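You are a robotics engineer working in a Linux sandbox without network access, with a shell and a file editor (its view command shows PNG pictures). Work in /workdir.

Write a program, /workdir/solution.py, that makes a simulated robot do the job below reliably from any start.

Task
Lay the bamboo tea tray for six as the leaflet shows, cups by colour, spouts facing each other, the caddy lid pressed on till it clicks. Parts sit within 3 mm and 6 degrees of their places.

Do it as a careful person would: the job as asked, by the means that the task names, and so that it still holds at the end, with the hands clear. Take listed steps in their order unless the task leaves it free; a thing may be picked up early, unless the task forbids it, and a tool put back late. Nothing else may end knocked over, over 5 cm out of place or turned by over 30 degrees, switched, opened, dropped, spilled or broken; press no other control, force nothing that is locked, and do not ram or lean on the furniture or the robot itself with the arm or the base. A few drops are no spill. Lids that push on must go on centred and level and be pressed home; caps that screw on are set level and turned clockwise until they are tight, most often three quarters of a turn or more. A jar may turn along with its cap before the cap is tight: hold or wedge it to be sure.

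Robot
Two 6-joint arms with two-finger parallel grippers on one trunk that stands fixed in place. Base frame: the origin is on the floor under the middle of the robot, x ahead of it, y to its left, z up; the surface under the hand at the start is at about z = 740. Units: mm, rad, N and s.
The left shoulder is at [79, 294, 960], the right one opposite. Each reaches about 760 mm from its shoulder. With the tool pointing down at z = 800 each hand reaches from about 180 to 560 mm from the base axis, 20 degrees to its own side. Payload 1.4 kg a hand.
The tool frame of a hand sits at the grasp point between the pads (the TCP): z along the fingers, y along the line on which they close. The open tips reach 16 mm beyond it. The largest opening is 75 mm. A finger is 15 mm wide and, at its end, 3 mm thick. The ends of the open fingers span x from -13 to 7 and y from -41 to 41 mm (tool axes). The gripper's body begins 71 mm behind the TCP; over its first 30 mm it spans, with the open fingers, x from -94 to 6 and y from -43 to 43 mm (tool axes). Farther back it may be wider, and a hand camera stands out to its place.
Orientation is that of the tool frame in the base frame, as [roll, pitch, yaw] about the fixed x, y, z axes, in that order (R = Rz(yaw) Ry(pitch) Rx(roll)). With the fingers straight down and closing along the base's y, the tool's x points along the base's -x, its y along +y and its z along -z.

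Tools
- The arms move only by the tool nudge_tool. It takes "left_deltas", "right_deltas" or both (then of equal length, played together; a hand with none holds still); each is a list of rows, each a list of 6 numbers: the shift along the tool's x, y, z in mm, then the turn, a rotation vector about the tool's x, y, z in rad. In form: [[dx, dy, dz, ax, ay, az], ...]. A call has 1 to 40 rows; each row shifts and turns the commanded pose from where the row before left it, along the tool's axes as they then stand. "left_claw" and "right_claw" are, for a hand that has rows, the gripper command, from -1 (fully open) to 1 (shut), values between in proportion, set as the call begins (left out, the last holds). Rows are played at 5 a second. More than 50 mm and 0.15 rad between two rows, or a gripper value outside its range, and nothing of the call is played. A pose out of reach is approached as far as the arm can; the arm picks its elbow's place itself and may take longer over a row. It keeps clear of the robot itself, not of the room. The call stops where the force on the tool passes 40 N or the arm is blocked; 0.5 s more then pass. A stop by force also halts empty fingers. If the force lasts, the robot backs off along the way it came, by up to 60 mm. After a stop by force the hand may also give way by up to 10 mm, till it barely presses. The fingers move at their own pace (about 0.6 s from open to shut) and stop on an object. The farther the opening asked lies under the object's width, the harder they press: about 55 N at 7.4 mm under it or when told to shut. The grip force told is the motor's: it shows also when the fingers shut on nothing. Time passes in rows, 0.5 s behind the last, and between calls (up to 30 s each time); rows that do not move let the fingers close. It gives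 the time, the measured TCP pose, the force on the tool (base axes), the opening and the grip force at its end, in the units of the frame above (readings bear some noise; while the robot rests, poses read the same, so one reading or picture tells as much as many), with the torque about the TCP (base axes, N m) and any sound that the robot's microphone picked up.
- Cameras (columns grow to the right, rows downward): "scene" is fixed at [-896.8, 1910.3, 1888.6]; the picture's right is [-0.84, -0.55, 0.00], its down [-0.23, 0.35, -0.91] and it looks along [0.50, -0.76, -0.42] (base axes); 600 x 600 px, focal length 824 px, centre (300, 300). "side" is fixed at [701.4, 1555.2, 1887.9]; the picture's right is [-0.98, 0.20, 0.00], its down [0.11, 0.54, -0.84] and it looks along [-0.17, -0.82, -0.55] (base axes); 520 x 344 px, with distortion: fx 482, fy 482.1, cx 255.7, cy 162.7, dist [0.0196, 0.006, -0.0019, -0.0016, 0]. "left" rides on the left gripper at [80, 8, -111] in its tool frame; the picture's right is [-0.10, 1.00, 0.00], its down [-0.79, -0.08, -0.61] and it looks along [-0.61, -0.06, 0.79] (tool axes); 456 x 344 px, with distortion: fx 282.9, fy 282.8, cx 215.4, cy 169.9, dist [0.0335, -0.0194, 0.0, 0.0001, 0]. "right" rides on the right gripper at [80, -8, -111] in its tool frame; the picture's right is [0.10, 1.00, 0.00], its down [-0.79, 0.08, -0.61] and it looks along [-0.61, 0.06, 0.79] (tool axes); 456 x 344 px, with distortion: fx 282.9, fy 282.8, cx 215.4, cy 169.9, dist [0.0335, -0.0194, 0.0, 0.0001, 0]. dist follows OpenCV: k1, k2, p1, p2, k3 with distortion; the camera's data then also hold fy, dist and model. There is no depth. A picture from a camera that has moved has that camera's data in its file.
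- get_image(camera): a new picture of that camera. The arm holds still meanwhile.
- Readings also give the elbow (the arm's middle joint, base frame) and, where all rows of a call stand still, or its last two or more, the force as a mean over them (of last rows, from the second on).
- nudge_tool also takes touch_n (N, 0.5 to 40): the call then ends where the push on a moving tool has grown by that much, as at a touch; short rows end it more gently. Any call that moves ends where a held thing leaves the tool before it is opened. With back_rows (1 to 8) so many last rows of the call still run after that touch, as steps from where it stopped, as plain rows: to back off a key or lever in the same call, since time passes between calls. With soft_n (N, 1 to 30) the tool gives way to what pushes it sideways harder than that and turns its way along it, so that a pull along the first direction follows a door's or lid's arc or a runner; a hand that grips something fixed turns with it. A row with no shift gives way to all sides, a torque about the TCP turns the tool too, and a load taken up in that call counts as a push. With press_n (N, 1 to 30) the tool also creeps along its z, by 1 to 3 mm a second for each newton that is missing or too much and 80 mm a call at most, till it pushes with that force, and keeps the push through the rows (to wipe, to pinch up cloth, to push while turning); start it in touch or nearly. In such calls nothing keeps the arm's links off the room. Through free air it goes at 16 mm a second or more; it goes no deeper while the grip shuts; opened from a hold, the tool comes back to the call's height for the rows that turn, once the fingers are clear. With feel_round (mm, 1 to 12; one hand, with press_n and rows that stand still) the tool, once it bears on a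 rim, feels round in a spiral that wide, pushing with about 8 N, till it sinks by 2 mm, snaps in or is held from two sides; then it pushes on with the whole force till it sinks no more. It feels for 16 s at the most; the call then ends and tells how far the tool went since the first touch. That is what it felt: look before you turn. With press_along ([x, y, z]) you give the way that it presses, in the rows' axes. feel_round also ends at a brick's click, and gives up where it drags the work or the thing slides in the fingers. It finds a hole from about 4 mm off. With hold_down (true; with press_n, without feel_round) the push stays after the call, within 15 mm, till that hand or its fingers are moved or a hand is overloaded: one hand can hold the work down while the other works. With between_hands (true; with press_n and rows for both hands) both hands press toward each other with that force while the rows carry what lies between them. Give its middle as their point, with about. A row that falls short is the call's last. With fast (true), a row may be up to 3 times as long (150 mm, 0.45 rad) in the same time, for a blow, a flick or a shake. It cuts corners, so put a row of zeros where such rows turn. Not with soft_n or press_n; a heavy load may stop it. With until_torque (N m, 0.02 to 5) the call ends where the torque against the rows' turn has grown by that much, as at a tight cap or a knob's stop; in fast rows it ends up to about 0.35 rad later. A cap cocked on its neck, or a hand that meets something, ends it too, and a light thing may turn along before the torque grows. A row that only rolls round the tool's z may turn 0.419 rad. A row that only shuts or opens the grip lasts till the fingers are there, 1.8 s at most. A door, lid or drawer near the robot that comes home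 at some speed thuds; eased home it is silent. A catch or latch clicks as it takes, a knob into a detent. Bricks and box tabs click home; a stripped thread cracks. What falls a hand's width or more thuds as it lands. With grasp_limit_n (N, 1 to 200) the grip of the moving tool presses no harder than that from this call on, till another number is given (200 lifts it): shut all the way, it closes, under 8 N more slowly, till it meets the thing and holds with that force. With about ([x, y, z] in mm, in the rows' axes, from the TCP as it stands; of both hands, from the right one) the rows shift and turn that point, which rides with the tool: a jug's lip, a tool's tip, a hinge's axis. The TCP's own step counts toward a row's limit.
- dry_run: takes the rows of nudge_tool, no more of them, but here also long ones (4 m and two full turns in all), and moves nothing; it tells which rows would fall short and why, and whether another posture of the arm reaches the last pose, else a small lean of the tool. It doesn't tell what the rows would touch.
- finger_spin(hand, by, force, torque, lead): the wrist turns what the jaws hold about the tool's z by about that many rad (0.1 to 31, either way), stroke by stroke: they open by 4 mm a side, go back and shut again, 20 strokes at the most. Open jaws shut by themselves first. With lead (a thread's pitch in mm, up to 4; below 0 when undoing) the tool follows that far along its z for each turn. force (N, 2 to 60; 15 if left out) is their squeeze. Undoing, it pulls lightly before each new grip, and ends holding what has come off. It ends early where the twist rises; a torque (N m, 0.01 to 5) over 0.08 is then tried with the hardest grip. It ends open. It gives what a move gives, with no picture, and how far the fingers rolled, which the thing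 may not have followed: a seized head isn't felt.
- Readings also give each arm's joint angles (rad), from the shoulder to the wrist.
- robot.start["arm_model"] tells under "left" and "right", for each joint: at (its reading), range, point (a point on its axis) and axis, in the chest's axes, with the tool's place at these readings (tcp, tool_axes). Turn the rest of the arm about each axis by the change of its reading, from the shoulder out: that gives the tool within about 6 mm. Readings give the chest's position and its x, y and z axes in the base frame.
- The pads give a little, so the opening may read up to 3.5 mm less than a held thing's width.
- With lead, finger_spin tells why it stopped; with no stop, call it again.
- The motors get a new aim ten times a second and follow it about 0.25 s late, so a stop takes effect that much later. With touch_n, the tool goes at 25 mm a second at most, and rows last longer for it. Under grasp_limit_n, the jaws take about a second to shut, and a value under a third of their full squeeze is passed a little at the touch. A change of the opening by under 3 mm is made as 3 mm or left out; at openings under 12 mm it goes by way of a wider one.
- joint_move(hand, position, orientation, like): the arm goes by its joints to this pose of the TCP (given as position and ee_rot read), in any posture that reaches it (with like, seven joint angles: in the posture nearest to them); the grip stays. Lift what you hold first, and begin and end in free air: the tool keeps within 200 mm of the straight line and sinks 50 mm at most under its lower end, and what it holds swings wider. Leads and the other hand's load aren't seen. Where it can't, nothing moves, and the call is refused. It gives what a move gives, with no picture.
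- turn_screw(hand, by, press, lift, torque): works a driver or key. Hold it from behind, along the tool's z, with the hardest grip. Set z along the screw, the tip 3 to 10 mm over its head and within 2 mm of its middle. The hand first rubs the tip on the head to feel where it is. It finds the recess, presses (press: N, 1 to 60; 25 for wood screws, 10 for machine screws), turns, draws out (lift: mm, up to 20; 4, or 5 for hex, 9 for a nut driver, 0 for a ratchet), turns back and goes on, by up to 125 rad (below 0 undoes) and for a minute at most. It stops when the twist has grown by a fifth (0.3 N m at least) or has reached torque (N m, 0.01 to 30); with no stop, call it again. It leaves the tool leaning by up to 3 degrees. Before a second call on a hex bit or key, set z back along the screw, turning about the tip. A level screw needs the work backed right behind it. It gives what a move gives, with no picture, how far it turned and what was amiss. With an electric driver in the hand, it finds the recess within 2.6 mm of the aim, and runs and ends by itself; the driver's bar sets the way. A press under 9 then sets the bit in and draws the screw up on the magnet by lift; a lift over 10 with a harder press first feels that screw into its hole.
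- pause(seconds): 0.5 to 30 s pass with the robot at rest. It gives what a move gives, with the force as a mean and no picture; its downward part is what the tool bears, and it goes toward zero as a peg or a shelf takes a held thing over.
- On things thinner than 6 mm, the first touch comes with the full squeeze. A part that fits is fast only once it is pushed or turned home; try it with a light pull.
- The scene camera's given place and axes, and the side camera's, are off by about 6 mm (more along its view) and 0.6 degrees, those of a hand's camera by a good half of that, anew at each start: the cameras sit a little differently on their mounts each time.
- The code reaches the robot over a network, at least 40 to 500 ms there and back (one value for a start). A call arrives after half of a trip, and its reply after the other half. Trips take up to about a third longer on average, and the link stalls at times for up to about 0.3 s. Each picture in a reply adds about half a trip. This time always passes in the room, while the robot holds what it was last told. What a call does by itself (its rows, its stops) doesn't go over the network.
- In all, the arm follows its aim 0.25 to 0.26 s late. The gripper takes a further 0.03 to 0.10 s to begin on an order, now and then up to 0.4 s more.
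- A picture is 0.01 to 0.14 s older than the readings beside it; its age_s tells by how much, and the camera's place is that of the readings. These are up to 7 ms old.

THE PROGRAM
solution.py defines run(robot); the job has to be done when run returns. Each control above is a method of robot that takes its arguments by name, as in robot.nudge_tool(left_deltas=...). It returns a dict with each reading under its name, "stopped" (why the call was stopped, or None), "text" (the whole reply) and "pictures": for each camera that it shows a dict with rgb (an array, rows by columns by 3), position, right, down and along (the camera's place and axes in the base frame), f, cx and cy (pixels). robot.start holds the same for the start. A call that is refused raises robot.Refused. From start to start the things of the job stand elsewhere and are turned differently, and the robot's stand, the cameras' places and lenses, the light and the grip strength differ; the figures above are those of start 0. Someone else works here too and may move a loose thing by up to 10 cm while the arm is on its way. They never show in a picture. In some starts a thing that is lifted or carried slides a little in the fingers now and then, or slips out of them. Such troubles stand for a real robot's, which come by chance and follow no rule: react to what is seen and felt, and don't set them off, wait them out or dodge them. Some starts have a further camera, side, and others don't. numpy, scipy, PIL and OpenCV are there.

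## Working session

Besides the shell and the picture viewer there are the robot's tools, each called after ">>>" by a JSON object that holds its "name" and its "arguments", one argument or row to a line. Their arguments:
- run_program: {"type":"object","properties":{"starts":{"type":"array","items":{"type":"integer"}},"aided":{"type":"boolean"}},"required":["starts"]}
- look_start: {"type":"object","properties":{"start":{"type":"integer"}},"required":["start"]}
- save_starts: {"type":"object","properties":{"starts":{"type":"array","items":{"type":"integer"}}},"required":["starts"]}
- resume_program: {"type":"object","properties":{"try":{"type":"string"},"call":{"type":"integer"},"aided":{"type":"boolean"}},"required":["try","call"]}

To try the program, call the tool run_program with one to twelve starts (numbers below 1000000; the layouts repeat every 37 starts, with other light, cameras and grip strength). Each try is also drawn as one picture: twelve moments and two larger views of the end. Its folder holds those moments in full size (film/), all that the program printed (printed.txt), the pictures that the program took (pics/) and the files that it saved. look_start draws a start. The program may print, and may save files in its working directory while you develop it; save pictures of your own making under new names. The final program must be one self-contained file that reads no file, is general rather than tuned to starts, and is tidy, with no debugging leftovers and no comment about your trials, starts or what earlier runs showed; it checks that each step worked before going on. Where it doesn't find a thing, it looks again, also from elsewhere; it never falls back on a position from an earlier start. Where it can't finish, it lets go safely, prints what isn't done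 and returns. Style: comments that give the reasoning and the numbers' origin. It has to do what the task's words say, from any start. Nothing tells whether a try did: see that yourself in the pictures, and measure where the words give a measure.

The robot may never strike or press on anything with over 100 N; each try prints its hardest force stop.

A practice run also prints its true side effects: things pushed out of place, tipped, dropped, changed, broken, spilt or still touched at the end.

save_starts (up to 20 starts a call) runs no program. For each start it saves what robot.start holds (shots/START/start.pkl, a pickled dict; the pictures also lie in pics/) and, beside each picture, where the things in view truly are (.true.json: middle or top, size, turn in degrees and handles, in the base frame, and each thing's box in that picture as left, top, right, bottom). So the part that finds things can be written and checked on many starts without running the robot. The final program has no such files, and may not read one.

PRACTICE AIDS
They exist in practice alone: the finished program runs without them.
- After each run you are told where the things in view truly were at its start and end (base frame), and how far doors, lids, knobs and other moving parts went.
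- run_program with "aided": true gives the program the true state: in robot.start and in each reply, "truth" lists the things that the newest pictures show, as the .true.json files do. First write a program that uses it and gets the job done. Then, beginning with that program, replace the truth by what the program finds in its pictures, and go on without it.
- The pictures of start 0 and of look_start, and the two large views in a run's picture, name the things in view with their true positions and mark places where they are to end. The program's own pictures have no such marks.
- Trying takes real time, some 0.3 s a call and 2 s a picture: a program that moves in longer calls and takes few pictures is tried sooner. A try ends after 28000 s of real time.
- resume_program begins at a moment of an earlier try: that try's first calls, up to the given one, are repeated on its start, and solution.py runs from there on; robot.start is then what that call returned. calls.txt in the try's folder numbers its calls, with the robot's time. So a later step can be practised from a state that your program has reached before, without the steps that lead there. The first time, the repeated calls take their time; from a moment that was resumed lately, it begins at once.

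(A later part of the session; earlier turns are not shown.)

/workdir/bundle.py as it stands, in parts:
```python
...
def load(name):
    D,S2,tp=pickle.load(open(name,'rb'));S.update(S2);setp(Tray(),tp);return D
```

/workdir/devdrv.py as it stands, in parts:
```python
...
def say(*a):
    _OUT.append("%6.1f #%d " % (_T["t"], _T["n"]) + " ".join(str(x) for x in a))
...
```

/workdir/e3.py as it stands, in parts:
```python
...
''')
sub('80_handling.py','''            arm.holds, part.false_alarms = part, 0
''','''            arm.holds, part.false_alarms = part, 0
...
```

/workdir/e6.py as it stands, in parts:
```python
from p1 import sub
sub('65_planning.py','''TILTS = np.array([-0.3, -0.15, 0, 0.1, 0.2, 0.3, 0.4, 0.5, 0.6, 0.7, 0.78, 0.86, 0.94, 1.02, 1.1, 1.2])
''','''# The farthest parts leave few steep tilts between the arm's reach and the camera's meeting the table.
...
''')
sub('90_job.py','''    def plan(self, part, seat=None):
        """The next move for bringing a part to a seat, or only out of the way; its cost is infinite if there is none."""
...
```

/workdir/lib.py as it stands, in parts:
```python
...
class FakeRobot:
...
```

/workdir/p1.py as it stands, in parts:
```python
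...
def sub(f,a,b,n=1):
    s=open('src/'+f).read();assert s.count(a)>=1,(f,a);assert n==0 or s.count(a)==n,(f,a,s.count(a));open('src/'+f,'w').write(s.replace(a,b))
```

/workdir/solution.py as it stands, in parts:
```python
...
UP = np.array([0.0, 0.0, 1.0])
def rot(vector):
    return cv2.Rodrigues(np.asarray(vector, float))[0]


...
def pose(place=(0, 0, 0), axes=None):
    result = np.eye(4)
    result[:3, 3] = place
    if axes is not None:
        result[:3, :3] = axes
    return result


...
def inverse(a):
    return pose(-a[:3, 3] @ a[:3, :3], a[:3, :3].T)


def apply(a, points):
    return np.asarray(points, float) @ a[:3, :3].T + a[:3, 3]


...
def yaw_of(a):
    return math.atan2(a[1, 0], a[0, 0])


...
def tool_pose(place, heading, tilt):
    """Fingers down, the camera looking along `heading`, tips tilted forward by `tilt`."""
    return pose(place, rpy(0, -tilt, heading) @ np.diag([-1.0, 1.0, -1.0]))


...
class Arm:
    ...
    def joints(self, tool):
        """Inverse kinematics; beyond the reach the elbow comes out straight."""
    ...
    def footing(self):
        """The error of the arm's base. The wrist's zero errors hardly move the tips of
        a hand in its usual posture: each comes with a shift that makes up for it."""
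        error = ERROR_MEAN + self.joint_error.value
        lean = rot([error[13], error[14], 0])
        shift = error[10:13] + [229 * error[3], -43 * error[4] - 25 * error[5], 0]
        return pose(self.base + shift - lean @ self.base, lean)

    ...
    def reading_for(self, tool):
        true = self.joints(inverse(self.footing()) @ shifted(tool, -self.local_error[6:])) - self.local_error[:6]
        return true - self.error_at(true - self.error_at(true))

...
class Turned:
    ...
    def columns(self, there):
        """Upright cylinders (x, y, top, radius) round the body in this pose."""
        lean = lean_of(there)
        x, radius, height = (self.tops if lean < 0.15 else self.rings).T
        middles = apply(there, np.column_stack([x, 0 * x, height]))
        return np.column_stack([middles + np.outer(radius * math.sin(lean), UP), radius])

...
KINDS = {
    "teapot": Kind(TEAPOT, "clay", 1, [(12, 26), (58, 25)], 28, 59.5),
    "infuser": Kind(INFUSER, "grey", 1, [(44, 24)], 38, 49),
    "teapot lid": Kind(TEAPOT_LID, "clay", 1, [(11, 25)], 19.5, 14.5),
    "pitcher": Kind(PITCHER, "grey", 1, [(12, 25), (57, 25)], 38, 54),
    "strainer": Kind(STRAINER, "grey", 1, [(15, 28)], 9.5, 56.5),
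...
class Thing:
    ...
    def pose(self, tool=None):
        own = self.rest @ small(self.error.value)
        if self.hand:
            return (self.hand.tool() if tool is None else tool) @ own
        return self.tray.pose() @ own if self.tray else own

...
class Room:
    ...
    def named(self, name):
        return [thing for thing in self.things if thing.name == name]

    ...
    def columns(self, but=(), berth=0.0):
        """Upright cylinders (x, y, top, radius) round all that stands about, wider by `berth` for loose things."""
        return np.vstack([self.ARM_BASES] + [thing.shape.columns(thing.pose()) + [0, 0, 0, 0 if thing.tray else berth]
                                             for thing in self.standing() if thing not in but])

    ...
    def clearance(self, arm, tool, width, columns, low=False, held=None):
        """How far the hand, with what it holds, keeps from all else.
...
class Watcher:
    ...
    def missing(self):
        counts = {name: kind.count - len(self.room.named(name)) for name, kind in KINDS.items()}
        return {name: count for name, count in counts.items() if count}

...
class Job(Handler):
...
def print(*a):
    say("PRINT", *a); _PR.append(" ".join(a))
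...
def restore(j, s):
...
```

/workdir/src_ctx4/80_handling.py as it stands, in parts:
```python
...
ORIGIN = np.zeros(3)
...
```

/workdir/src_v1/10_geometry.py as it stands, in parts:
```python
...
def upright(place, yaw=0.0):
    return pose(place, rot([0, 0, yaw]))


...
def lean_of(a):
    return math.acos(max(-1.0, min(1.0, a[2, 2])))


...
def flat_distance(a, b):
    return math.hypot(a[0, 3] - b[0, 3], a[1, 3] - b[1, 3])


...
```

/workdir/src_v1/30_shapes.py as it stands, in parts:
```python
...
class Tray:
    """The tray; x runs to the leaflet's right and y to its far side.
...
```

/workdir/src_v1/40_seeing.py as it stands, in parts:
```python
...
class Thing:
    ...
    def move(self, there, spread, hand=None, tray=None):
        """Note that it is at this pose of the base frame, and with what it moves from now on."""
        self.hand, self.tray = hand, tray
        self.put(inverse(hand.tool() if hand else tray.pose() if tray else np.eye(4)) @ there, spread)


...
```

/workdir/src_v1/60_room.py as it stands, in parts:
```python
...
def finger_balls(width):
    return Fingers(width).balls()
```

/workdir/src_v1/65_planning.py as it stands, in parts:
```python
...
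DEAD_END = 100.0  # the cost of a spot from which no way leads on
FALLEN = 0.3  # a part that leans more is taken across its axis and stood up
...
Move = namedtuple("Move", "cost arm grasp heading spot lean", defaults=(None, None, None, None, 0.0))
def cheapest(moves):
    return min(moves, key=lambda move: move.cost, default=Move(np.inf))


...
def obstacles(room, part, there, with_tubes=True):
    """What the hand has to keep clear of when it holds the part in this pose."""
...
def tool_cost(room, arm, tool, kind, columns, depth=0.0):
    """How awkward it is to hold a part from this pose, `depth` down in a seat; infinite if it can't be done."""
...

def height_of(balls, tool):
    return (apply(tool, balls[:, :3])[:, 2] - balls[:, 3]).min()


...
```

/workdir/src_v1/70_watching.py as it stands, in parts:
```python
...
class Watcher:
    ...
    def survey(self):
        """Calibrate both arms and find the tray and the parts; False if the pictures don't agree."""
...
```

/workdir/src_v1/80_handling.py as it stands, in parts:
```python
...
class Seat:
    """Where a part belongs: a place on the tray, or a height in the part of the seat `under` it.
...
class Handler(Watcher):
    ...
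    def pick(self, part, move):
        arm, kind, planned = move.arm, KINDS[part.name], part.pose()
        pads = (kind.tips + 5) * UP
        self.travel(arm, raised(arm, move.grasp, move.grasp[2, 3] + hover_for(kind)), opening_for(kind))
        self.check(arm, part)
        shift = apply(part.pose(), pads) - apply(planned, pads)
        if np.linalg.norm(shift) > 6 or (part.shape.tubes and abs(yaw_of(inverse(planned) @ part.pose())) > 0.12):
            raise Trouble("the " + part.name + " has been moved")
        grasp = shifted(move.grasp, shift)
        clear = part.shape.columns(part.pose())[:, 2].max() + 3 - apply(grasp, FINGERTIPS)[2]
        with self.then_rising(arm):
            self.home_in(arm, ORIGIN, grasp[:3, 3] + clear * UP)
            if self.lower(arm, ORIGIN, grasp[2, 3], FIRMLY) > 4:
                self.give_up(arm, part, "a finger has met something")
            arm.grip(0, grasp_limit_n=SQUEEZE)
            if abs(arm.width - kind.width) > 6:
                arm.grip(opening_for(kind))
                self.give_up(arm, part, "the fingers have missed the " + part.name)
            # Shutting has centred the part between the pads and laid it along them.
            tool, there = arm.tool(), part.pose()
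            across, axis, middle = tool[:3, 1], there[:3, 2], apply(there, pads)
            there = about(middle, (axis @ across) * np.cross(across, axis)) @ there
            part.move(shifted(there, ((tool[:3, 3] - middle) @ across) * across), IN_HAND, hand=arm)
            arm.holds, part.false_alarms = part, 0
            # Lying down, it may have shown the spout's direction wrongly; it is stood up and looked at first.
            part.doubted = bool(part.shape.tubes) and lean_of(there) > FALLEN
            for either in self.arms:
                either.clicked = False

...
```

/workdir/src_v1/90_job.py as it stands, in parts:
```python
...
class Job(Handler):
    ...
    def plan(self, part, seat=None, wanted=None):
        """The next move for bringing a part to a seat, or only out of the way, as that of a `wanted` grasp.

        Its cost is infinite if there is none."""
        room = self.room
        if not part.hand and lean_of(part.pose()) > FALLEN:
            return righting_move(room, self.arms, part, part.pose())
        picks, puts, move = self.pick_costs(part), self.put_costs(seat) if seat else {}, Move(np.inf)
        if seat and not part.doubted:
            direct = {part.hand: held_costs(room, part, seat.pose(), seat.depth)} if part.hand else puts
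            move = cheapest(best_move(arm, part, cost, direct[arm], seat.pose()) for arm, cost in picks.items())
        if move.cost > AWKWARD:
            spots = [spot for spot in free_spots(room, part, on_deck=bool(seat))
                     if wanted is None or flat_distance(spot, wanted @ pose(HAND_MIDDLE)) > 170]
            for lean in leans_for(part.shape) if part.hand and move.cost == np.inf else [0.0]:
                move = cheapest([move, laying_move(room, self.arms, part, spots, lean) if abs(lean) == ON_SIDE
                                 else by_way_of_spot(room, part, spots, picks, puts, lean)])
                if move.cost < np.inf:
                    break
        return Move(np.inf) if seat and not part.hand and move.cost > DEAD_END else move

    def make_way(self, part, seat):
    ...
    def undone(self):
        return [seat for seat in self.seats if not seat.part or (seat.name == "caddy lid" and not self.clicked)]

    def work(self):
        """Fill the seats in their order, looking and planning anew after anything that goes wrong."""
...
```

```bash
cd /workdir && cp final_v1.py solution.py && cat > k1.py <<'E'
from rep import *
LAY=pickle.load(open('layouts.pkl','rb'))
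for s in (24,61):
    L=pickle.load(open(f'runs/042_start{s}/log.pkl','rb'))
    LAY[s]=[e for e in L if e['kind']=='fill'][0]['before']
pickle.dump(LAY,open('layouts.pkl','wb'))
np.set_printoptions(precision=2,suppress=True,linewidth=200)
for s in (24,61):
    j=Job(FakeRobot());restore(j,LAY[s]);room=j.room;arm=j.arms[0]
    print(s,[(t.name,t.pose()[:2,3].round()) for t in room.things if t.pose()[1,3]>100 and t.pose()[0,3]>500],'leaflet',room.leaflet[:2,3],yaw_of(room.leaflet),j.missing())
    part=room.named('teapot lid')[0];kind=KINDS[part.name];there=part.pose()
    bearing=math.atan2(*(there[:3,3]-arm.base)[1::-1])
    cols=room.columns(but=[part]);cols0=room.columns(but=[t for t in room.things if t.name!='brush stand'])
    for roll in (0,.3,.45,.6,.75,.9,1.2,1.57,-.45,-.6,-.75,-.9):
        best=None
        for tilt in np.arange(.9,1.5,.02):
          for dh in np.arange(-.3,.31,.05):
            for up in (0,2):
              t=tool_pose(apply(there,(24.5+up)*UP),bearing+dh,tilt)@pose(axes=rot(roll*UP))@pose([2,0,-10.5])
              q=arm.reading_for(t);qq=arm.joints(inverse(arm.footing())@t)
              g=room.clearance(arm,t,28.5,cols0,low=True)
              if g>1 and (best is None or qq[2]>best[0]): best=(qq[2],tilt,dh,up,g,room.clearance(arm,t,28.5,cols,low=True),q,t[2,1])
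        print(roll,best and ('elbow %.2f tilt %.2f dh %.2f up %d gap %.1f gapall %.1f'%best[:6],best[6],'slope %.2f'%best[7]))
E
python3 k1.py; cat lib.py | head -30
```

```text
24 [('infuser', array([558., 331.])), ('blue cup', array([532., 244.])), ('brush stand', array([548., 173.])), ('stand', array([736., 325.])), ('teapot lid', array([787., 181.])), ('brush', array([548., 173.]))] leaflet [ 708. -100.] 0.030000000000000356 {}
0 ('elbow 0.24 tilt 0.90 dh -0.30 up 0 gap 36.1 gapall 36.1', array([-0.11,  1.58,  0.23,  0.44, -0.27,  0.29]), 'slope 0.00')
0.3 ('elbow 0.24 tilt 0.90 dh -0.30 up 0 gap 33.5 gapall 30.3', array([-0.13,  1.59,  0.23,  0.44, -0.26,  0.57]), 'slope 0.23')
0.45 ('elbow 0.24 tilt 0.90 dh -0.30 up 0 gap 32.3 gapall 18.8', array([-0.14,  1.59,  0.23,  0.43, -0.25,  0.72]), 'slope 0.34')
0.6 ('elbow 0.38 tilt 1.06 dh -0.15 up 2 gap 26.6 gapall 26.6', array([-0.17,  1.58,  0.37,  0.11, -0.12,  0.73]), 'slope 0.49')
0.75 ('elbow 0.61 tilt 1.10 dh -0.20 up 2 gap 26.9 gapall 13.9', array([-0.17,  1.5 ,  0.6 , -0.06, -0.18,  0.9 ]), 'slope 0.61')
0.9 ('elbow 0.76 tilt 1.16 dh -0.20 up 2 gap 25.2 gapall 5.6', array([-0.17,  1.46,  0.75, -0.24, -0.18,  1.04]), 'slope 0.72')
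1.2 ('elbow 0.91 tilt 1.30 dh -0.25 up 2 gap 9.3 gapall -6.6', array([-0.16,  1.48,  0.91, -0.55, -0.24,  1.33]), 'slope 0.90')
1.57 ('elbow 0.92 tilt 1.30 dh -0.25 up 2 gap 5.4 gapall 5.4', array([-0.16,  1.5 ,  0.92, -0.58, -0.24,  1.7 ]), 'slope 0.96')
-0.45 ('elbow 0.24 tilt 0.90 dh -0.30 up 0 gap 47.9 gapall 44.5', array([-0.08,  1.59,  0.23,  0.44, -0.3 , -0.14]), 'slope -0.34')
-0.6 ('elbow 0.38 tilt 1.06 dh 0.15 up 2 gap 14.4 gapall 14.4', array([-0.16,  1.58,  0.37,  0.12,  0.13, -0.61]), 'slope -0.49')
-0.75 ('elbow 0.61 tilt 1.10 dh 0.20 up 2 gap 15.8 gapall 15.8', array([-0.17,  1.5 ,  0.6 , -0.06,  0.18, -0.78]), 'slope -0.61')
-0.9 ('elbow 0.76 tilt 1.16 dh 0.20 up 2 gap 19.5 gapall 16.7', array([-0.16,  1.46,  0.75, -0.24,  0.18, -0.92]), 'slope -0.72')
61 [('infuser', array([558., 331.])), ('blue cup', array([532., 244.])), ('brush stand', array([548., 172.])), ('teapot lid', array([786., 181.])), ('stand', array([736., 324.])), ('brush', array([548., 173.]))] leaflet [ 708. -100.] 0.030000000000000356 {}
0 ('elbow 0.24 tilt 0.90 dh -0.30 up 0 gap 36.4 gapall 36.4', array([-0.11,  1.58,  0.23,  0.44, -0.27,  0.29]), 'slope 0.00')
0.3 ('elbow 0.24 tilt 0.90 dh -0.30 up 0 gap 33.8 gapall 30.1', array([-0.13,  1.59,  0.23,  0.44, -0.26,  0.57]), 'slope 0.23')
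0.45 ('elbow 0.24 tilt 0.90 dh -0.30 up 0 gap 32.3 gapall 18.7', array([-0.14,  1.59,  0.23,  0.43, -0.25,  0.72]), 'slope 0.34')
0.6 ('elbow 0.40 tilt 1.06 dh -0.15 up 2 gap 26.6 gapall 26.6', array([-0.17,  1.57,  0.39,  0.11, -0.12,  0.73]), 'slope 0.49')
0.75 ('elbow 0.62 tilt 1.10 dh -0.20 up 2 gap 27.2 gapall 13.7', array([-0.17,  1.49,  0.61, -0.07, -0.17,  0.9 ]), 'slope 0.61')
0.9 ('elbow 0.77 tilt 1.16 dh -0.20 up 2 gap 25.5 gapall 5.4', array([-0.17,  1.46,  0.76, -0.24, -0.18,  1.04]), 'slope 0.72')
1.2 ('elbow 0.92 tilt 1.30 dh -0.25 up 2 gap 9.3 gapall -6.7', array([-0.16,  1.47,  0.91, -0.55, -0.24,  1.33]), 'slope 0.90')
1.57 ('elbow 0.93 tilt 1.30 dh -0.25 up 2 gap 5.3 gapall 5.3', array([-0.17,  1.5 ,  0.92, -0.59, -0.24,  1.7 ]), 'slope 0.96')
-0.45 ('elbow 0.24 tilt 0.90 dh -0.30 up 0 gap 47.9 gapall 44.6', array([-0.09,  1.59,  0.23,  0.44, -0.29, -0.14]), 'slope -0.34')
-0.6 ('elbow 0.40 tilt 1.06 dh 0.15 up 2 gap 14.0 gapall 14.0', array([-0.16,  1.57,  0.39,  0.11,  0.13, -0.61]), 'slope -0.49')
-0.75 ('elbow 0.62 tilt 1.10 dh 0.20 up 2 gap 15.4 gapall 15.4', array([-0.17,  1.49,  0.61, -0.06,  0.19, -0.78]), 'slope -0.61')
-0.9 ('elbow 0.77 tilt 1.16 dh 0.20 up 2 gap 19.1 gapall 16.4', array([-0.16,  1.46,  0.76, -0.24,  0.19, -0.92]), 'slope -0.72')
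# development: load src/*.py into one namespace, plus drawing helpers
import glob,pickle,json,time,os,sys
for _f in sorted(glob.glob('/workdir/src/*.py')): exec(compile(open(_f).read(),_f,'exec'))
np.set_printoptions(precision=2,suppress=True,linewidth=190)
class FakeRobot:
    def __init__(s): s.start=pickle.load(open('/workdir/shots/0/start.pkl','rb'))
def mkarms():
    r=FakeRobot();return {h:Arm(r,h) for h in('left','right')}
def told_q(a,d):
    u,_,vt=np.linalg.svd(np.array([d['right'],d['down'],d['along']]).T)
    return a.joints(pose(d['position'],u@vt)@inverse(a.told_mount))
def load_survey(path):
    L=pickle.load(open(path,'rb'));arms=mkarms();P=[]
    for l in L:
        a=arms[l['h']];a.width=l['w']
        if 'q' in l: a.q=l['q']-np.eye(6)[0]*(BACKLASH*np.sign(l['lead'][0]) if '/008' in path else 0)
        else: a.q=told_q(a,l['pic'])
        p=Picture(a,l['pic']);p.log=l;P.append(p)
    return arms,P
def truth(s):
    seen={}
    for f in glob.glob(f'/workdir/shots/{s%37}/pics/*.true.json'):
        for t in json.load(open(f))['things']: seen[(t['name'],tuple(t['centre']))]=t
    return list(seen.values())
def draw(p,things,scene=(),k=1,around=None,w=110,gamma=.75,size=None,mask=False):
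    rgb=p.rgb
    if mask: rgb=np.where(p.free[...,None]>0,rgb,rgb//2+np.array([0,0,60],'u1'))
    if around is not None:
        tool=p.tool();c=apply(inverse(p.camera())@around.pose(tool),around.shape.middle);x,y=p.project(c)
        w=w or 2.15*around.shape.ball*283/c[2]
```

```bash
cd /workdir && grep -n "def refit_held" -A32 src/55_finding.py; cat p1.py; cat > k2.py <<'E'
from rep import *
LAY=pickle.load(open('layouts.pkl','rb'))
for s in (24,):
    j=Job(FakeRobot());restore(j,LAY[s]);room=j.room;arm=j.arms[0]
    part=room.named('teapot lid')[0];kind=KINDS[part.name];there=part.pose()
    bearing=math.atan2(*(there[:3,3]-arm.base)[1::-1])
    cols=room.columns(but=[part])
    for kx,kz in ((2,11.5),(4,11.5),(4,13)):
      for roll in (.3,.45,.6,.7,.8,.9,-.6,-.7,-.8):
        best=None
        for tilt in np.arange(.9,1.5,.01):
          for dh in np.arange(-.3,.31,.05):
              t=tool_pose(apply(there,25*UP),bearing+dh,tilt)@pose(axes=rot(roll*UP))@pose([-kx,0,-kz])
              q=arm.reading_for(t);qq=arm.joints(inverse(arm.footing())@t)
              g=room.clearance(arm,t,28.5,cols,low=True)
              if g>1 and (best is None or qq[2]>best[0]): best=(qq[2],tilt,dh,g,q,t[2,1],height_of(finger_balls(28),t)-740)
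        print(kx,kz,roll,best and ('elbow %.2f tilt %.2f dh %.2f gap %.1f'%best[:4],best[4],'slope %.2f low %.1f'%best[5:]))
E
python3 k2.py
```

```text
44:def refit_held(picture, part, scene):
45-    """A held part may have slid down in the fingers, or swung about their pads."""
46-    across, pads = inverse(part.rest)[:3, 1], (KINDS[part.name].tips + 5) * UP
47-    slides = [pose(rise * UP) for rise in (0, -3, 3, -6, 6, -10, -15)]
48-    swings = [about(pads, sign * turn * across) for turn in (0.12, 0.25, 0.4, 0.55) for sign in (1, -1)]
49-    return refit([picture], part, scene, IN_HAND, slides + swings, COARSE[2:])
50-
51-
52-def tint_map(pictures, colour, xs, ys, height, room=None):
53-    """Over a level grid: the weighted sum of the pictures' likeness to a colour, and the sum of weights.
54-
55-    Given the room, only what is seen against its table counts: leaflet and wall share colours with the parts."""
56-    tinted, weight = 0.0, 0.0
57-    for picture in pictures:
58-        pixels, visible, distance = picture.from_above(xs, ys, height)
59-        if room:
60-            eye, grid = picture.camera()[:3, 3], np.stack(np.broadcast_arrays(xs[:, None], ys, height), -1)
61-            visible &= room.inland(eye + (grid - eye) * (eye[2] - TABLE) / (eye[2] - height)) > 12
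62-        share = visible * (300 / np.maximum(distance, 200)) ** 3
63-        tinted, weight = tinted + share * picture.tint(colour, pixels), weight + share
64-    return tinted, weight
65-
66-
67-def blobs(pictures, colour, discs, area, floor, room=None):
68-    """Places in the area (x from, x to, y from, y to) over which these discs (height, radius) show the colour.
69-
70-    They come with a score up to 1, the best first."""
71-    pitch, score = 3.0, 0.0
72-    xs, ys = np.arange(*area[:2], pitch, np.float32), np.arange(*area[2:], pitch, np.float32)
73-    for height, radius in discs:
74-        tinted, weight = tint_map(pictures, colour, xs, ys, floor + height, room)
75-        out = np.hypot(*np.mgrid[-15:16, -15:16]) * pitch / radius
76-        for region, sign in ((out < 0.9, 1), ((out > 1.15) & (out < 1.5), -1)):
import re
def sub(f,a,b,n=1):
    s=open('src/'+f).read();assert s.count(a)>=1,(f,a);assert n==0 or s.count(a)==n,(f,a,s.count(a));open('src/'+f,'w').write(s.replace(a,b))
2 11.5 0.3 ('elbow 0.24 tilt 0.90 dh -0.30 gap 30.8', array([-0.13,  1.58,  0.23,  0.44, -0.26,  0.57]), 'slope 0.23 low 15.8')
2 11.5 0.45 ('elbow 0.24 tilt 0.90 dh -0.30 gap 19.8', array([-0.14,  1.58,  0.23,  0.44, -0.25,  0.72]), 'slope 0.34 low 14.3')
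2 11.5 0.6 ('elbow 0.43 tilt 1.07 dh -0.15 gap 27.7', array([-0.17,  1.56,  0.43,  0.08, -0.12,  0.73]), 'slope 0.50 low 12.3')
2 11.5 0.7 ('elbow 0.60 tilt 1.10 dh -0.20 gap 19.0', array([-0.17,  1.5 ,  0.59, -0.05, -0.18,  0.85]), 'slope 0.57 low 11.3')
2 11.5 0.8 ('elbow 0.70 tilt 1.13 dh -0.20 gap 13.3', array([-0.17,  1.47,  0.69, -0.15, -0.17,  0.95]), 'slope 0.65 low 10.4')
2 11.5 0.9 ('elbow 0.78 tilt 1.17 dh -0.20 gap 8.2', array([-0.18,  1.45,  0.78, -0.26, -0.17,  1.04]), 'slope 0.72 low 9.5')
2 11.5 -0.6 ('elbow 0.43 tilt 1.07 dh 0.15 gap 15.2', array([-0.16,  1.56,  0.43,  0.08,  0.13, -0.61]), 'slope -0.50 low 12.3')
2 11.5 -0.7 ('elbow 0.59 tilt 1.10 dh 0.20 gap 15.1', array([-0.17,  1.5 ,  0.59, -0.05,  0.18, -0.73]), 'slope -0.57 low 11.3')
2 11.5 -0.8 ('elbow 0.70 tilt 1.13 dh 0.20 gap 17.3', array([-0.16,  1.47,  0.69, -0.15,  0.18, -0.82]), 'slope -0.65 low 10.4')
4 11.5 0.3 ('elbow 0.24 tilt 0.90 dh -0.30 gap 30.9', array([-0.14,  1.58,  0.23,  0.45, -0.26,  0.57]), 'slope 0.23 low 17.3')
4 11.5 0.45 ('elbow 0.24 tilt 0.90 dh -0.30 gap 20.2', array([-0.14,  1.58,  0.23,  0.44, -0.25,  0.72]), 'slope 0.34 low 15.7')
4 11.5 0.6 ('elbow 0.51 tilt 1.09 dh -0.20 gap 25.7', array([-0.16,  1.53,  0.5 ,  0.02, -0.18,  0.76]), 'slope 0.50 low 13.7')
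4 11.5 0.7 ('elbow 0.62 tilt 1.11 dh -0.20 gap 19.8', array([-0.17,  1.49,  0.61, -0.07, -0.17,  0.85]), 'slope 0.58 low 12.6')
4 11.5 0.8 ('elbow 0.71 tilt 1.14 dh -0.20 gap 14.3', array([-0.17,  1.46,  0.71, -0.17, -0.17,  0.94]), 'slope 0.65 low 11.6')
4 11.5 0.9 ('elbow 0.80 tilt 1.18 dh -0.25 gap 2.2', array([-0.16,  1.44,  0.79, -0.28, -0.23,  1.06]), 'slope 0.72 low 10.6')
4 11.5 -0.6 ('elbow 0.51 tilt 1.09 dh 0.15 gap 15.9', array([-0.16,  1.53,  0.5 ,  0.01,  0.13, -0.6 ]), 'slope -0.50 low 13.7')
4 11.5 -0.7 ('elbow 0.62 tilt 1.11 dh 0.20 gap 15.9', array([-0.16,  1.49,  0.61, -0.07,  0.18, -0.73]), 'slope -0.58 low 12.6')
4 11.5 -0.8 ('elbow 0.71 tilt 1.14 dh 0.20 gap 17.9', array([-0.16,  1.46,  0.71, -0.17,  0.18, -0.82]), 'slope -0.65 low 11.6')
4 13 0.3 ('elbow 0.24 tilt 0.90 dh -0.30 gap 31.3', array([-0.13,  1.57,  0.23,  0.45, -0.26,  0.57]), 'slope 0.23 low 18.3')
4 13 0.45 ('elbow 0.24 tilt 0.90 dh -0.30 gap 20.7', array([-0.14,  1.58,  0.23,  0.44, -0.25,  0.72]), 'slope 0.34 low 16.6')
4 13 0.6 ('elbow 0.55 tilt 1.09 dh -0.20 gap 26.4', array([-0.16,  1.51,  0.54, -0.  , -0.18,  0.76]), 'slope 0.50 low 14.4')
4 13 0.7 ('elbow 0.67 tilt 1.12 dh -0.20 gap 20.5', array([-0.17,  1.47,  0.66, -0.11, -0.18,  0.85]), 'slope 0.58 low 13.3')
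4 13 0.8 ('elbow 0.75 tilt 1.15 dh -0.20 gap 15.0', array([-0.17,  1.45,  0.75, -0.21, -0.17,  0.94]), 'slope 0.65 low 12.2')
4 13 0.9 ('elbow 0.82 tilt 1.18 dh -0.25 gap 2.9', array([-0.16,  1.43,  0.81, -0.29, -0.23,  1.06]), 'slope 0.72 low 11.2')
4 13 -0.6 ('elbow 0.55 tilt 1.09 dh 0.15 gap 14.5', array([-0.16,  1.51,  0.54, -0.  ,  0.13, -0.6 ]), 'slope -0.50 low 14.4')
4 13 -0.7 ('elbow 0.67 tilt 1.12 dh 0.20 gap 14.5', array([-0.16,  1.47,  0.66, -0.11,  0.18, -0.73]), 'slope -0.58 low 13.3')
4 13 -0.8 ('elbow 0.75 tilt 1.15 dh 0.20 gap 16.6', array([-0.16,  1.45,  0.75, -0.2 ,  0.18, -0.82]), 'slope -0.65 low 12.2')
```

```bash
cd /workdir && python3 - <<'E'
from p1 import sub
sub('65_planning.py','''def height_of(balls, tool):''','''def stretching_move(room, arms, lid):
    """A grasp for the teapot's lid where it lies too far off for level jaws.

    Rolling the wrist swings the camera up from the table, so the hand can point farther out. The knob is
    round enough for sloping jaws; it is taken near their low edge, which has to stay above the lid's dome."""
    kind, there = KINDS[lid.name], lid.pose()
    knob, columns, moves = apply(there, (kind.tips + 5) * UP), obstacles(room, lid, there), []
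    for arm in arms if min(flat_distance(there, pose(arm.base)) for arm in arms) > 690 else []:
        bearing = math.atan2(*(knob - arm.base)[1::-1])
        for roll, tilt, side in itertools.product(np.arange(0.4, 1.05, 0.05), np.arange(1, 1.25, 0.01), (1, -1)):
            tool = tool_pose(knob, bearing - 0.2 * side, tilt) @ upright(ORIGIN, roll * side) @ pose([-4, 0, -12])
            moves.append(Move(tool_cost(room, arm, tool, kind, columns) + 8 * roll ** 2, arm, tool))
    return cheapest(moves)


def height_of(balls, tool):''')
sub('90_job.py','''        return Move(np.inf) if seat and not part.hand and move.cost > DEAD_END else move
''','''        if move.cost == np.inf and part.name == "teapot lid" and not part.hand:
            return stretching_move(room, self.arms, part)
        return Move(np.inf) if seat and not part.hand and move.cost > DEAD_END else move
''')
sub('80_handling.py','''            part.doubted = bool(part.shape.tubes) and lean_of(there) > FALLEN
''','''            part.doubted = bool(part.shape.tubes) and lean_of(there) > FALLEN or abs(across[2]) > 0.4
''')
E
cat > ex42.py <<'E'
def DEV(j):
    if any(j.survey() for _ in range(3)):
        j.seats = [Seat(j.room.tray, "teapot lid", (-92, -15, Tray.FLOOR), 5.8, 3)]
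        j.work()
        say("UNDONE", j.undone())
E
cat > k3.py <<'E'
from rep import *
LAY=pickle.load(open('layouts.pkl','rb'))
for s in (24,61):
    j=Job(FakeRobot());restore(j,LAY[s]);room=j.room;arm=j.arms[0]
    part=room.named('teapot lid')[0];t0=time.time()
    m=j.plan(part,j.seats[2]);print(m.cost,m.arm.name,m.grasp,m.arm.reading_for(m.grasp),time.time()-t0)
E
python3 k3.py; python3 plansim.py 24 12; ./build.sh ex42.py
```

```text
10.189423168512768 left [[ -0.26  -0.33   0.91 776.99]
 [ -0.73   0.69   0.03 183.11]
 [ -0.63  -0.65  -0.42 772.02]
 [  0.     0.     0.     1.  ]] [-0.16  1.46  0.71 -0.17  0.18 -0.82] 14.00050950050354
10.103877149720592 left [[ -0.26  -0.33   0.91 776.56]
 [ -0.73   0.69   0.03 183.06]
 [ -0.63  -0.65  -0.42 772.02]
 [  0.     0.     0.     1.  ]] [-0.16  1.46  0.72 -0.18  0.18 -0.82] 15.89122486114502
24 moves 20 ok  teapot lid[787 181] c10 t1.11 e0.71; brush[548 173] c4 t0.84 e0.86; stand[ 716 -413] c3 t0.75 e0.87; stand[736 325] c4 t0.87 e0.87 105s
12 moves 23 ok  blue cup[664 309] c103 t0.60 e0.96 via; teapot lid[755 233] c8 t0.99 e0.74; pitcher[ 664 -479] c7 t0.80 e1.01 via 210s
2695 solution.py
```

>>> {"name": "run_program", "arguments": {
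  "starts": [24,61,98,135]
}}

```text
start 24: the program ran to its end; ended at 241 s after 99 calls; force stops 0; side effects: none; picture: runs/043_start24/film.png
truly, at the start (base frame, mm): bamboo tea tray middle [481.0, -51.0, 759.0], turned -88.0 degrees; cup stand middle [360.0, 175.0, 748.0], turned -50.0 degrees; green tea cup middle [446.0, -379.0, 758.0], turned -60.0 degrees; cup stand middle [427.0, -283.0, 748.0], turned -165.0 degrees; white tea cup middle [449.0, 249.0, 758.0], turned 68.0 degrees; cup stand middle [471.0, 156.0, 748.0], turned -90.0 degrees; blue tea cup middle [525.0, -337.0, 758.0], turned -91.0 degrees; cup stand middle [343.0, -463.0, 748.0], turned 90.0 degrees; blue tea cup middle [533.0, 245.0, 758.0], turned -90.0 degrees; cup stand middle [735.0, 326.0, 748.0], turned -150.0 degrees; green tea cup middle [329.0, -349.0, 758.0], turned -77.0 degrees; cup stand middle [717.0, -411.0, 748.0], turned 22.0 degrees; white tea cup middle [332.0, 292.0, 758.0], turned -110.0 degrees; clay teapot middle [444.0, 355.0, 771.0], turned -19.0 degrees; tea infuser middle [558.0, 332.0, 762.0], turned 33.0 degrees; teapot lid middle [785.0, 182.0, 755.0], turned 100.0 degrees
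truly, at the end (base frame, mm): bamboo tea tray middle [481.0, -51.0, 759.0], turned -88.0 degrees; cup stand middle [360.0, 175.0, 748.0], turned -50.0 degrees; green tea cup middle [446.0, -379.0, 758.0], turned -60.0 degrees; cup stand middle [427.0, -283.0, 748.0], turned -165.0 degrees; white tea cup middle [449.0, 249.0, 758.0], turned 68.0 degrees; cup stand middle [471.0, 156.0, 748.0], turned -90.0 degrees; blue tea cup middle [525.0, -337.0, 758.0], turned -91.0 degrees; cup stand middle [343.0, -463.0, 748.0], turned 90.0 degrees; blue tea cup middle [533.0, 245.0, 758.0], turned -90.0 degrees; cup stand middle [735.0, 326.0, 748.0], turned -150.0 degrees; green tea cup middle [329.0, -349.0, 758.0], turned -77.0 degrees; cup stand middle [717.0, -411.0, 748.0], turned 22.0 degrees; white tea cup middle [332.0, 292.0, 758.0], turned -110.0 degrees; clay teapot middle [444.0, 355.0, 771.0], turned -19.0 degrees; tea infuser middle [558.0, 332.0, 762.0], turned 33.0 degrees; teapot lid middle [464.0, 40.0, 771.0], turned 62.0 degrees
t=240 troubles -1 []

start 61: the program ran to its end; ended at 283 s after 105 calls; force stops 0; side effects: none; picture: runs/043_start61/film.png
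truly, at the start (base frame, mm): bamboo tea tray middle [481.0, -51.0, 759.0], turned -88.0 degrees; cup stand middle [360.0, 175.0, 748.0], turned -50.0 degrees; green tea cup middle [446.0, -379.0, 758.0], turned -60.0 degrees; cup stand middle [427.0, -283.0, 748.0], turned -165.0 degrees; white tea cup middle [449.0, 249.0, 758.0], turned 68.0 degrees; cup stand middle [471.0, 156.0, 748.0], turned -90.0 degrees; blue tea cup middle [525.0, -337.0, 758.0], turned -91.0 degrees; cup stand middle [343.0, -463.0, 748.0], turned 90.0 degrees; blue tea cup middle [533.0, 245.0, 758.0], turned -90.0 degrees; cup stand middle [735.0, 326.0, 748.0], turned -150.0 degrees; green tea cup middle [329.0, -349.0, 758.0], turned -77.0 degrees; cup stand middle [717.0, -411.0, 748.0], turned 22.0 degrees; white tea cup middle [332.0, 292.0, 758.0], turned -110.0 degrees; clay teapot middle [444.0, 355.0, 771.0], turned -19.0 degrees; tea infuser middle [558.0, 332.0, 762.0], turned 33.0 degrees; teapot lid middle [785.0, 182.0, 755.0], turned 100.0 degrees
truly, at the end (base frame, mm): bamboo tea tray middle [481.0, -51.0, 759.0], turned -88.0 degrees; cup stand middle [360.0, 175.0, 748.0], turned -50.0 degrees; green tea cup middle [446.0, -379.0, 758.0], turned -60.0 degrees; cup stand middle [427.0, -283.0, 748.0], turned -165.0 degrees; white tea cup middle [449.0, 249.0, 758.0], turned 68.0 degrees; cup stand middle [471.0, 156.0, 748.0], turned -90.0 degrees; blue tea cup middle [525.0, -337.0, 758.0], turned -91.0 degrees; cup stand middle [343.0, -463.0, 748.0], turned 90.0 degrees; blue tea cup middle [533.0, 245.0, 758.0], turned -90.0 degrees; cup stand middle [735.0, 326.0, 748.0], turned -150.0 degrees; green tea cup middle [329.0, -349.0, 758.0], turned -77.0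 degrees; cup stand middle [717.0, -411.0, 748.0], turned 22.0 degrees; white tea cup middle [332.0, 292.0, 758.0], turned -110.0 degrees; clay teapot middle [444.0, 355.0, 771.0], turned -19.0 degrees; tea infuser middle [558.0, 332.0, 762.0], turned 33.0 degrees; teapot lid middle [463.0, 39.0, 771.0], turned 67.0 degrees
t=282 troubles -1 []

start 98: the program ran to its end; ended at 229 s after 111 calls; force stops 0; side effects: none; picture: runs/043_start98/film.png
truly, at the start (base frame, mm): bamboo tea tray middle [481.0, -51.0, 759.0], turned -88.0 degrees; cup stand middle [360.0, 175.0, 748.0], turned -50.0 degrees; green tea cup middle [446.0, -379.0, 758.0], turned -60.0 degrees; cup stand middle [427.0, -283.0, 748.0], turned -165.0 degrees; white tea cup middle [449.0, 249.0, 758.0], turned 68.0 degrees; cup stand middle [471.0, 156.0, 748.0], turned -90.0 degrees; blue tea cup middle [525.0, -337.0, 758.0], turned -91.0 degrees; cup stand middle [343.0, -463.0, 748.0], turned 90.0 degrees; blue tea cup middle [533.0, 245.0, 758.0], turned -90.0 degrees; cup stand middle [735.0, 326.0, 748.0], turned -150.0 degrees; green tea cup middle [329.0, -349.0, 758.0], turned -77.0 degrees; cup stand middle [717.0, -411.0, 748.0], turned 22.0 degrees; white tea cup middle [332.0, 292.0, 758.0], turned -110.0 degrees; clay teapot middle [444.0, 355.0, 771.0], turned -19.0 degrees; tea infuser middle [558.0, 332.0, 762.0], turned 33.0 degrees; teapot lid middle [785.0, 182.0, 755.0], turned 100.0 degrees
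truly, at the end (base frame, mm): bamboo tea tray middle [481.0, -51.0, 759.0], turned -88.0 degrees; cup stand middle [360.0, 175.0, 748.0], turned -50.0 degrees; green tea cup middle [446.0, -379.0, 758.0], turned -60.0 degrees; cup stand middle [427.0, -283.0, 748.0], turned -165.0 degrees; white tea cup middle [449.0, 249.0, 758.0], turned 68.0 degrees; cup stand middle [471.0, 156.0, 748.0], turned -90.0 degrees; blue tea cup middle [525.0, -337.0, 758.0], turned -91.0 degrees; cup stand middle [343.0, -463.0, 748.0], turned 90.0 degrees; blue tea cup middle [533.0, 245.0, 758.0], turned -90.0 degrees; cup stand middle [735.0, 326.0, 748.0], turned -150.0 degrees; green tea cup middle [329.0, -349.0, 758.0], turned -77.0 degrees; cup stand middle [717.0, -411.0, 748.0], turned 22.0 degrees; white tea cup middle [332.0, 292.0, 758.0], turned -110.0 degrees; clay teapot middle [444.0, 355.0, 771.0], turned -19.0 degrees; tea infuser middle [558.0, 332.0, 762.0], turned 33.0 degrees; teapot lid middle [464.0, 41.0, 771.0], turned 68.0 degrees
t=229 troubles -1 []

start 135: the program ran to its end; ended at 298 s after 112 calls; force stops 0; side effects: none; picture: runs/043_start135/film.png
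truly, at the start (base frame, mm): bamboo tea tray middle [481.0, -51.0, 759.0], turned -88.0 degrees; cup stand middle [360.0, 175.0, 748.0], turned -50.0 degrees; green tea cup middle [446.0, -379.0, 758.0], turned -60.0 degrees; cup stand middle [427.0, -283.0, 748.0], turned -165.0 degrees; white tea cup middle [449.0, 249.0, 758.0], turned 68.0 degrees; cup stand middle [471.0, 156.0, 748.0], turned -90.0 degrees; blue tea cup middle [525.0, -337.0, 758.0], turned -91.0 degrees; cup stand middle [343.0, -463.0, 748.0], turned 90.0 degrees; blue tea cup middle [533.0, 245.0, 758.0], turned -90.0 degrees; cup stand middle [735.0, 326.0, 748.0], turned -150.0 degrees; green tea cup middle [329.0, -349.0, 758.0], turned -77.0 degrees; cup stand middle [717.0, -411.0, 748.0], turned 22.0 degrees; white tea cup middle [332.0, 292.0, 758.0], turned -110.0 degrees; clay teapot middle [444.0, 355.0, 771.0], turned -19.0 degrees; tea infuser middle [558.0, 332.0, 762.0], turned 33.0 degrees; teapot lid middle [785.0, 182.0, 755.0], turned 100.0 degrees
truly, at the end (base frame, mm): bamboo tea tray middle [481.0, -51.0, 759.0], turned -88.0 degrees; cup stand middle [360.0, 175.0, 748.0], turned -50.0 degrees; green tea cup middle [446.0, -379.0, 758.0], turned -60.0 degrees; cup stand middle [427.0, -283.0, 748.0], turned -165.0 degrees; white tea cup middle [449.0, 249.0, 758.0], turned 68.0 degrees; cup stand middle [471.0, 156.0, 748.0], turned -90.0 degrees; blue tea cup middle [525.0, -337.0, 758.0], turned -91.0 degrees; cup stand middle [343.0, -463.0, 748.0], turned 90.0 degrees; blue tea cup middle [533.0, 245.0, 758.0], turned -90.0 degrees; cup stand middle [735.0, 326.0, 748.0], turned -150.0 degrees; green tea cup middle [329.0, -349.0, 758.0], turned -77.0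 degrees; cup stand middle [717.0, -411.0, 748.0], turned 22.0 degrees; white tea cup middle [332.0, 292.0, 758.0], turned -110.0 degrees; clay teapot middle [444.0, 355.0, 771.0], turned -19.0 degrees; tea infuser middle [558.0, 332.0, 762.0], turned 33.0 degrees; teapot lid middle [463.0, 41.0, 771.0], turned 133.0 degrees
t=297 troubles 1 ['Trying again, as something is in the way of the teapot lid.']
```

```bash
cd /workdir && cp final_v1.py solution.py; for s in 24 135; do echo == $s; sed -n '/SURVEY/,$p' runs/043_start$s/dev.txt | cut -c1-210 | head -62; done
```

```text
== 24
  82.4 #41 SURVEY True ({}, array([480. , -52.4]), -88)
  82.4 #41 PLAN teapot lid [787.2 180.9 740. ]  left cost 10.4 tilt 1.11  RIGHTING
 119.0 #42   move 29 sh 1.35 steer err [-2.2 -0.4 -3.4] turn 15
 120.6 #44   PAUSE
 120.6 #45   look tool[ 1.4 -1.2  2.2] focus[-1.6 -0.4  0.1] sup 74/113 tray 0/0 
 124.6 #46   move 12 sh 1.42 hop err [0.7 1.4 0.8] turn 10
 127.7 #47   move 11 sh 1.43 hop err [ 0.4 -1.5 -2.7] turn 9
 130.7 #48   move 11 sh 1.41 hop err [-0.6 -0.1  1.4] turn 9
 132.1 #49   move 3 sh 1.44 step err [ 1.6 -0.1  3.8] turn 17
 133.4 #50   move 2 sh 1.45 step err [ 3.9 -0.4  7. ] turn 28
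 134.6 #51   move 2 sh 1.46 step err [ 5.1 -0.5 10. ] turn 34
 135.8 #52   move 2 sh 1.46 step err [ 6.  -0.4 13.5] turn 40
 136.9 #53   move 2 sh 1.48 step err [ 7.7 -0.5 16. ] turn 51
 138.1 #54   move 2 sh 1.48 step err [ 8.6 -0.5 19. ] turn 59
 138.1 #54   lower 3.7
 139.6 #55   grip 0 -> 14.4 force [1.4 0.5 1.3]
 141.8 #56   move 7 sh 1.37 steer err [-2.1 -1.5 -6.8] turn 6
 141.8 #56 PLAN teapot lid [779.4 167.8 768. ] held left cost 4.1 tilt -0.30 via [422.5  -8.3 762. ] lean 0.00 
 165.2 #57   move 22 sh 0.32 steer err [-2.   1.8 -1.1] turn 6
 165.2 #58   look tool[-2.2  1.2 -1. ] held[0. 0. 0.][ 0. -0.  0.] sup 21/86 tray 221/292 ['teapot lid']
 168.6 #59   move 7 sh 0.51 steer err [-2.5  1.6 -2.3] turn 11
 169.9 #60   move 3 sh 0.53 step err [-1.8  1.  -1.3] turn 10
 171.1 #61   move 2 sh 0.54 step err [-2.3  1.1 -2.1] turn 13
 171.1 #61   lower -0.3
 172.3 #62   move 2 sh 0.56 step err [-2.   0.7 -1.8] turn 11
 173.5 #63   move 2 sh 0.57 step err [-2.   0.5 -2. ] turn 12
 174.7 #64   move 2 sh 0.59 step err [-2.2  0.8 -3. ] turn 14
 175.8 #65   move 2 sh 0.60 step err [0.9 0.8 1.5] turn 7
 175.8 #65   lower 11.4
 177.0 #66   grip 26 -> 26.3 force [0.2 1.  0.6]
 179.2 #67   move 7 sh 0.44 steer err [1.  0.6 2.7] turn 11
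 184.9 #68   move 24 sh -0.11 steer err [-1.1  0.  -1. ] turn 8
 189.1 #69   move 17 sh 0.50 steer err [ 0.1  1.3 -0.3] turn 3
 189.1 #70   look tool[ 0.  -0.6  0.2] tray 282/340 
 192.7 #71   move 10 sh 0.55 steer err [-0.6  0.7 -1.2] turn 8
 194.3 #73   PAUSE
 194.3 #74   look tool[ 1.1 -1.1  0.4] tray 257/318 
 199.7 #75   move 17 sh 0.61 steer err [-1.7  0.7 -1.3] turn 12
 199.7 #76   look tool[0.4 0.  0.4] tray 317/395 
 199.7 #76 EXAMINED teapot lid True [423.8  -8.4 771.4] -> [428.3  -0.9 762. ] lean 0
 199.7 #76 PLAN teapot lid [428.3  -0.9 762. ]  right cost 0.4 tilt 0.30  
 207.4 #77   move 16 sh 0.68 steer err [-0.1  1.3  1.1] turn 5
 207.4 #78   look tool[ 0.5 -1.2 -0.2] focus[ 0.2  0.5 -0.1] sup 43/63 tray 267/332 
 212.1 #79   move 12 sh 0.72 hop err [0.3 0.9 0.2] turn 5
 213.6 #80   move 3 sh 0.74 step err [-1.3 -0.3 -1. ] turn 5
 214.8 #81   move 2 sh 0.75 step err [-2.1 -0.3 -1.5] turn 9
 214.8 #81   lower -0.4
 216.1 #82   grip 0 -> 14.1 force [-1.8 -1.4  0.8]
 218.3 #83   move 7 sh 0.68 steer err [-2.4 -1.7 -4. ] turn 9
 220.7 #84   move 7 sh 0.93 steer err [-0.3  0.3 -1.5] turn 12
 220.7 #85   look tool[-0.1  0.   0.1] held[ 0.7  0.1 -1.2][-0.2 -0.7  0.1] sup 58/63 | over seat(rad,tan,z)[-1.2  0.6 37.6] lean 0.3 tray 185/227 
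 220.7 #85   line up [0. 0. 0.] q [ 73.1  92.7 103.3  81.4   0.8  -2.2]
 223.3 #86   move 5 sh 0.96 steer err [-1.   0.8 -0.6] turn 8
 223.3 #87   look tool[-0.8  0.1 -0.3] held[0. 0. 0.][-0.2 -0.   0. ] sup 54/64 | over seat(rad,tan,z)[-1.6  1.4 14. ] lean 0.4 tray 211/267 
 226.7 #88   move 8 sh 0.98 hop err [-1.4  1.3 -0.1] turn 13
 226.7 #89   look tool[ 0.2 -0.3 -0.2] held[ 0.3  0.  -0.5][-0.1  0.2  0. ] sup 52/64 | over seat(rad,tan,z)[-2.   1.   4.7] lean 0.9 tray 216/271 
 230.4 #90   move 11 sh 0.98 hop err [-0.2  0.4 -0.7] turn 8
 230.4 #91   look tool[0.1 0.1 0.2] held[-0.1 -0.1  0.2][ 0.2 -0.  -0. ] sup 51/64 | over seat(rad,tan,z)[0.1 0.4 3.7] lean 0.5 tray 215/272 
 232.5 #92   move 2 sh 0.99 step err [-0.2 -0.  -0.7] turn 9
 233.6 #93   move 2 sh 0.99 step err [ 0.  -0.5 -0.3] turn 8
 234.8 #94   move 2 sh 0.99 step err [ 0.3 -0.5  1.7] turn 7
 236.0 #95   move 2 sh 0.99 step err [ 0.4 -0.6  3.5] turn 7
== 135
  85.0 #43 SURVEY True ({}, array([480.1, -52.3]), -88)
  85.0 #43 PLAN teapot lid [786.6 181.  740. ]  left cost 10.1 tilt 1.11  RIGHTING
 121.5 #44   move 29 sh 1.34 steer err [-1.3 -0.7 -2.9] turn 7
 121.5 #45   look tool[ 1.7 -0.4  2.7] focus[-1.4 -0.3 -0. ] sup 65/85 tray 0/0 
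 125.6 #46   move 13 sh 1.42 hop err [-0.7 -0.1 -1.8] turn 7
 127.0 #47   move 3 sh 1.43 step err [ 0.4 -0.2  1.5] turn 3
 128.1 #48   move 2 sh 1.44 step err [ 1.7 -0.6  5.2] turn 6
 129.4 #49   move 2 sh 1.45 step err [ 3.9 -1.   9.2] turn 18
 130.7 #50   move 2 sh 1.45 step err [ 4.4 -0.9 12.3] turn 24
 131.8 #51   move 2 sh 1.46 step err [ 6.  -1.1 15.1] turn 35
 133.0 #52   move 2 sh 1.47 step err [ 7.7 -1.  18.2] turn 42
 133.0 #52   lower 4.0
 135.1 #53   move 7 sh 1.36 steer err [ 1.1 -1.5  1.9] turn 4
 135.1 #53 PRINT Trying again, as a finger has met something.
 140.1 #54   move 20 sh 0.80 steer err [ 1.  -0.1  0.5] turn 5
 140.1 #55   look tool[ 0.3 -0.   0.5] tray 5/10 
 140.1 #55 EXAMINED teapot lid True [785.2 180.7 740. ] -> [786.6 179.5 740. ] lean 0
 140.1 #55 PLAN teapot lid [786.6 179.5 740. ]  left cost 11.0 tilt 1.11  RIGHTING
 159.6 #56   move 19 sh 1.34 steer err [ 1.4 -0.5  4.3] turn 6
 159.6 #57   look tool[ 1.2 -0.1  2.5] focus[-0.2  0.1 -0.1] sup 62/78 tray 0/0 
 163.6 #58   move 13 sh 1.42 hop err [1.4 0.4 3.9] turn 12
 166.5 #59   move 11 sh 1.43 hop err [-1.4 -1.2 -4. ] turn 3
 169.5 #60   move 11 sh 1.43 hop err [ 0.3  0.7 -0.9] turn 4
 170.9 #61   move 3 sh 1.44 step err [-0.5 -0.1  1.2] turn 3
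 172.0 #62   move 2 sh 1.44 step err [ 0.7 -0.3  4.6] turn 6
 173.2 #63   move 2 sh 1.45 step err [ 2.7 -0.4  8.1] turn 16
 174.4 #64   move 2 sh 1.46 step err [ 3.2 -0.5 10.8] turn 19
 175.5 #65   move 2 sh 1.46 step err [ 4.3 -0.7 14.2] turn 29
 176.7 #66   move 2 sh 1.47 step err [ 5.5 -0.9 16.4] turn 36
 176.7 #66   lower 3.3
 178.1 #67   grip 0 -> 14.4 force [-4.9  0.8  2.2]
 180.2 #68   move 7 sh 1.38 steer err [ -4.9  -2.2 -11.5] turn 31
 180.2 #68 PLAN teapot lid [784.3 190.9 763.3] held left cost 4.1 tilt -0.30 via [422.5  -8.3 762. ] lean 0.00 
 203.1 #69   move 21 sh 0.38 steer err [-0.5  1.9 -0.1] turn 12
 203.1 #70   look tool[-0.6  0.6 -0.5] held[-5.   1.6 -2.2][-0.  -0.6 -0.2] sup 37/90 tray 204/242 
 206.9 #71   move 9 sh 0.61 steer err [-0.7  1.8 -0.9] turn 14
 208.3 #72   move 3 sh 0.63 step err [4.9 2.8 6.7] turn 36
 208.3 #72   lower 10.3
 210.5 #73   move 7 sh 0.50 steer err [-1.3  2.5  0.2] turn 15
 210.5 #73 PRINT Trying again, as something is in the way of the teapot lid.
 210.5 #73 PLAN teapot lid [423.6  -5.7 813.9] held left cost 4.3 tilt -0.30 via [ 425.7 -100.6  762. ] lean 0.00 
 228.4 #74   move 7 sh 0.74 steer err [-1.   1.6 -0.3] turn 6
 228.4 #75   look tool[-0.4  1.6 -0. ] held[ 0. -0. -0.][-0. -0. -0.] sup 28/90 tray 267/369 ['teapot lid']
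 230.6 #76   move 1 sh 0.75 steer err [-1.   0.8 -0.5] turn 5
 232.0 #77   move 3 sh 0.78 step err [ 0.   0.8 -0.9] turn 6
 233.1 #78   move 2 sh 0.78 step err [-0.2  0.5 -1.2] turn 6
 233.1 #78   lower -0.3
 234.5 #79   move 3 sh 0.80 step err [-0.3  0.1 -1.3] turn 7
 235.9 #80   move 3 sh 0.81 step err [0.7 0.1 0.1] turn 7
 237.1 #81   move 2 sh 0.81 step err [ 2.9 -0.1  3.3] turn 15
 237.1 #81   lower 15.2
 238.2 #82   grip 26 -> 26.4 force [-0.5 -0.2  0.5]
 240.4 #83   move 7 sh 0.71 steer err [1.4 0.2 2. ] turn 18
 246.3 #84   move 25 sh -0.13 steer err [-2.4 -1.1  2.1] turn 11
 250.2 #85   move 15 sh 0.30 steer err [ 0.1  0.5 -1. ] turn 3
 250.2 #86   look tool[-0.1 -0.1  1. ] tray 356/433 
 253.9 #87   move 10 sh 0.35 steer err [-0.7 -0.1 -0.9] turn 7
 253.9 #88   look tool[ 0.4 -0.8 -0.4] tray 283/380 
 259.1 #89   move 17 sh 0.40 steer err [-1.5  0.4 -1.1] turn 9
 259.1 #90   look tool[-0.2  0.1  0.1] tray 377/467 
 259.1 #90 EXAMINED teapot lid True [ 427.1 -103.2  775.2] -> [ 429.2 -113.   762. ] lean 0
 259.1 #90 PLAN teapot lid [ 429.2 -113.   762. ]  right cost 0.3 tilt 0.30  
```

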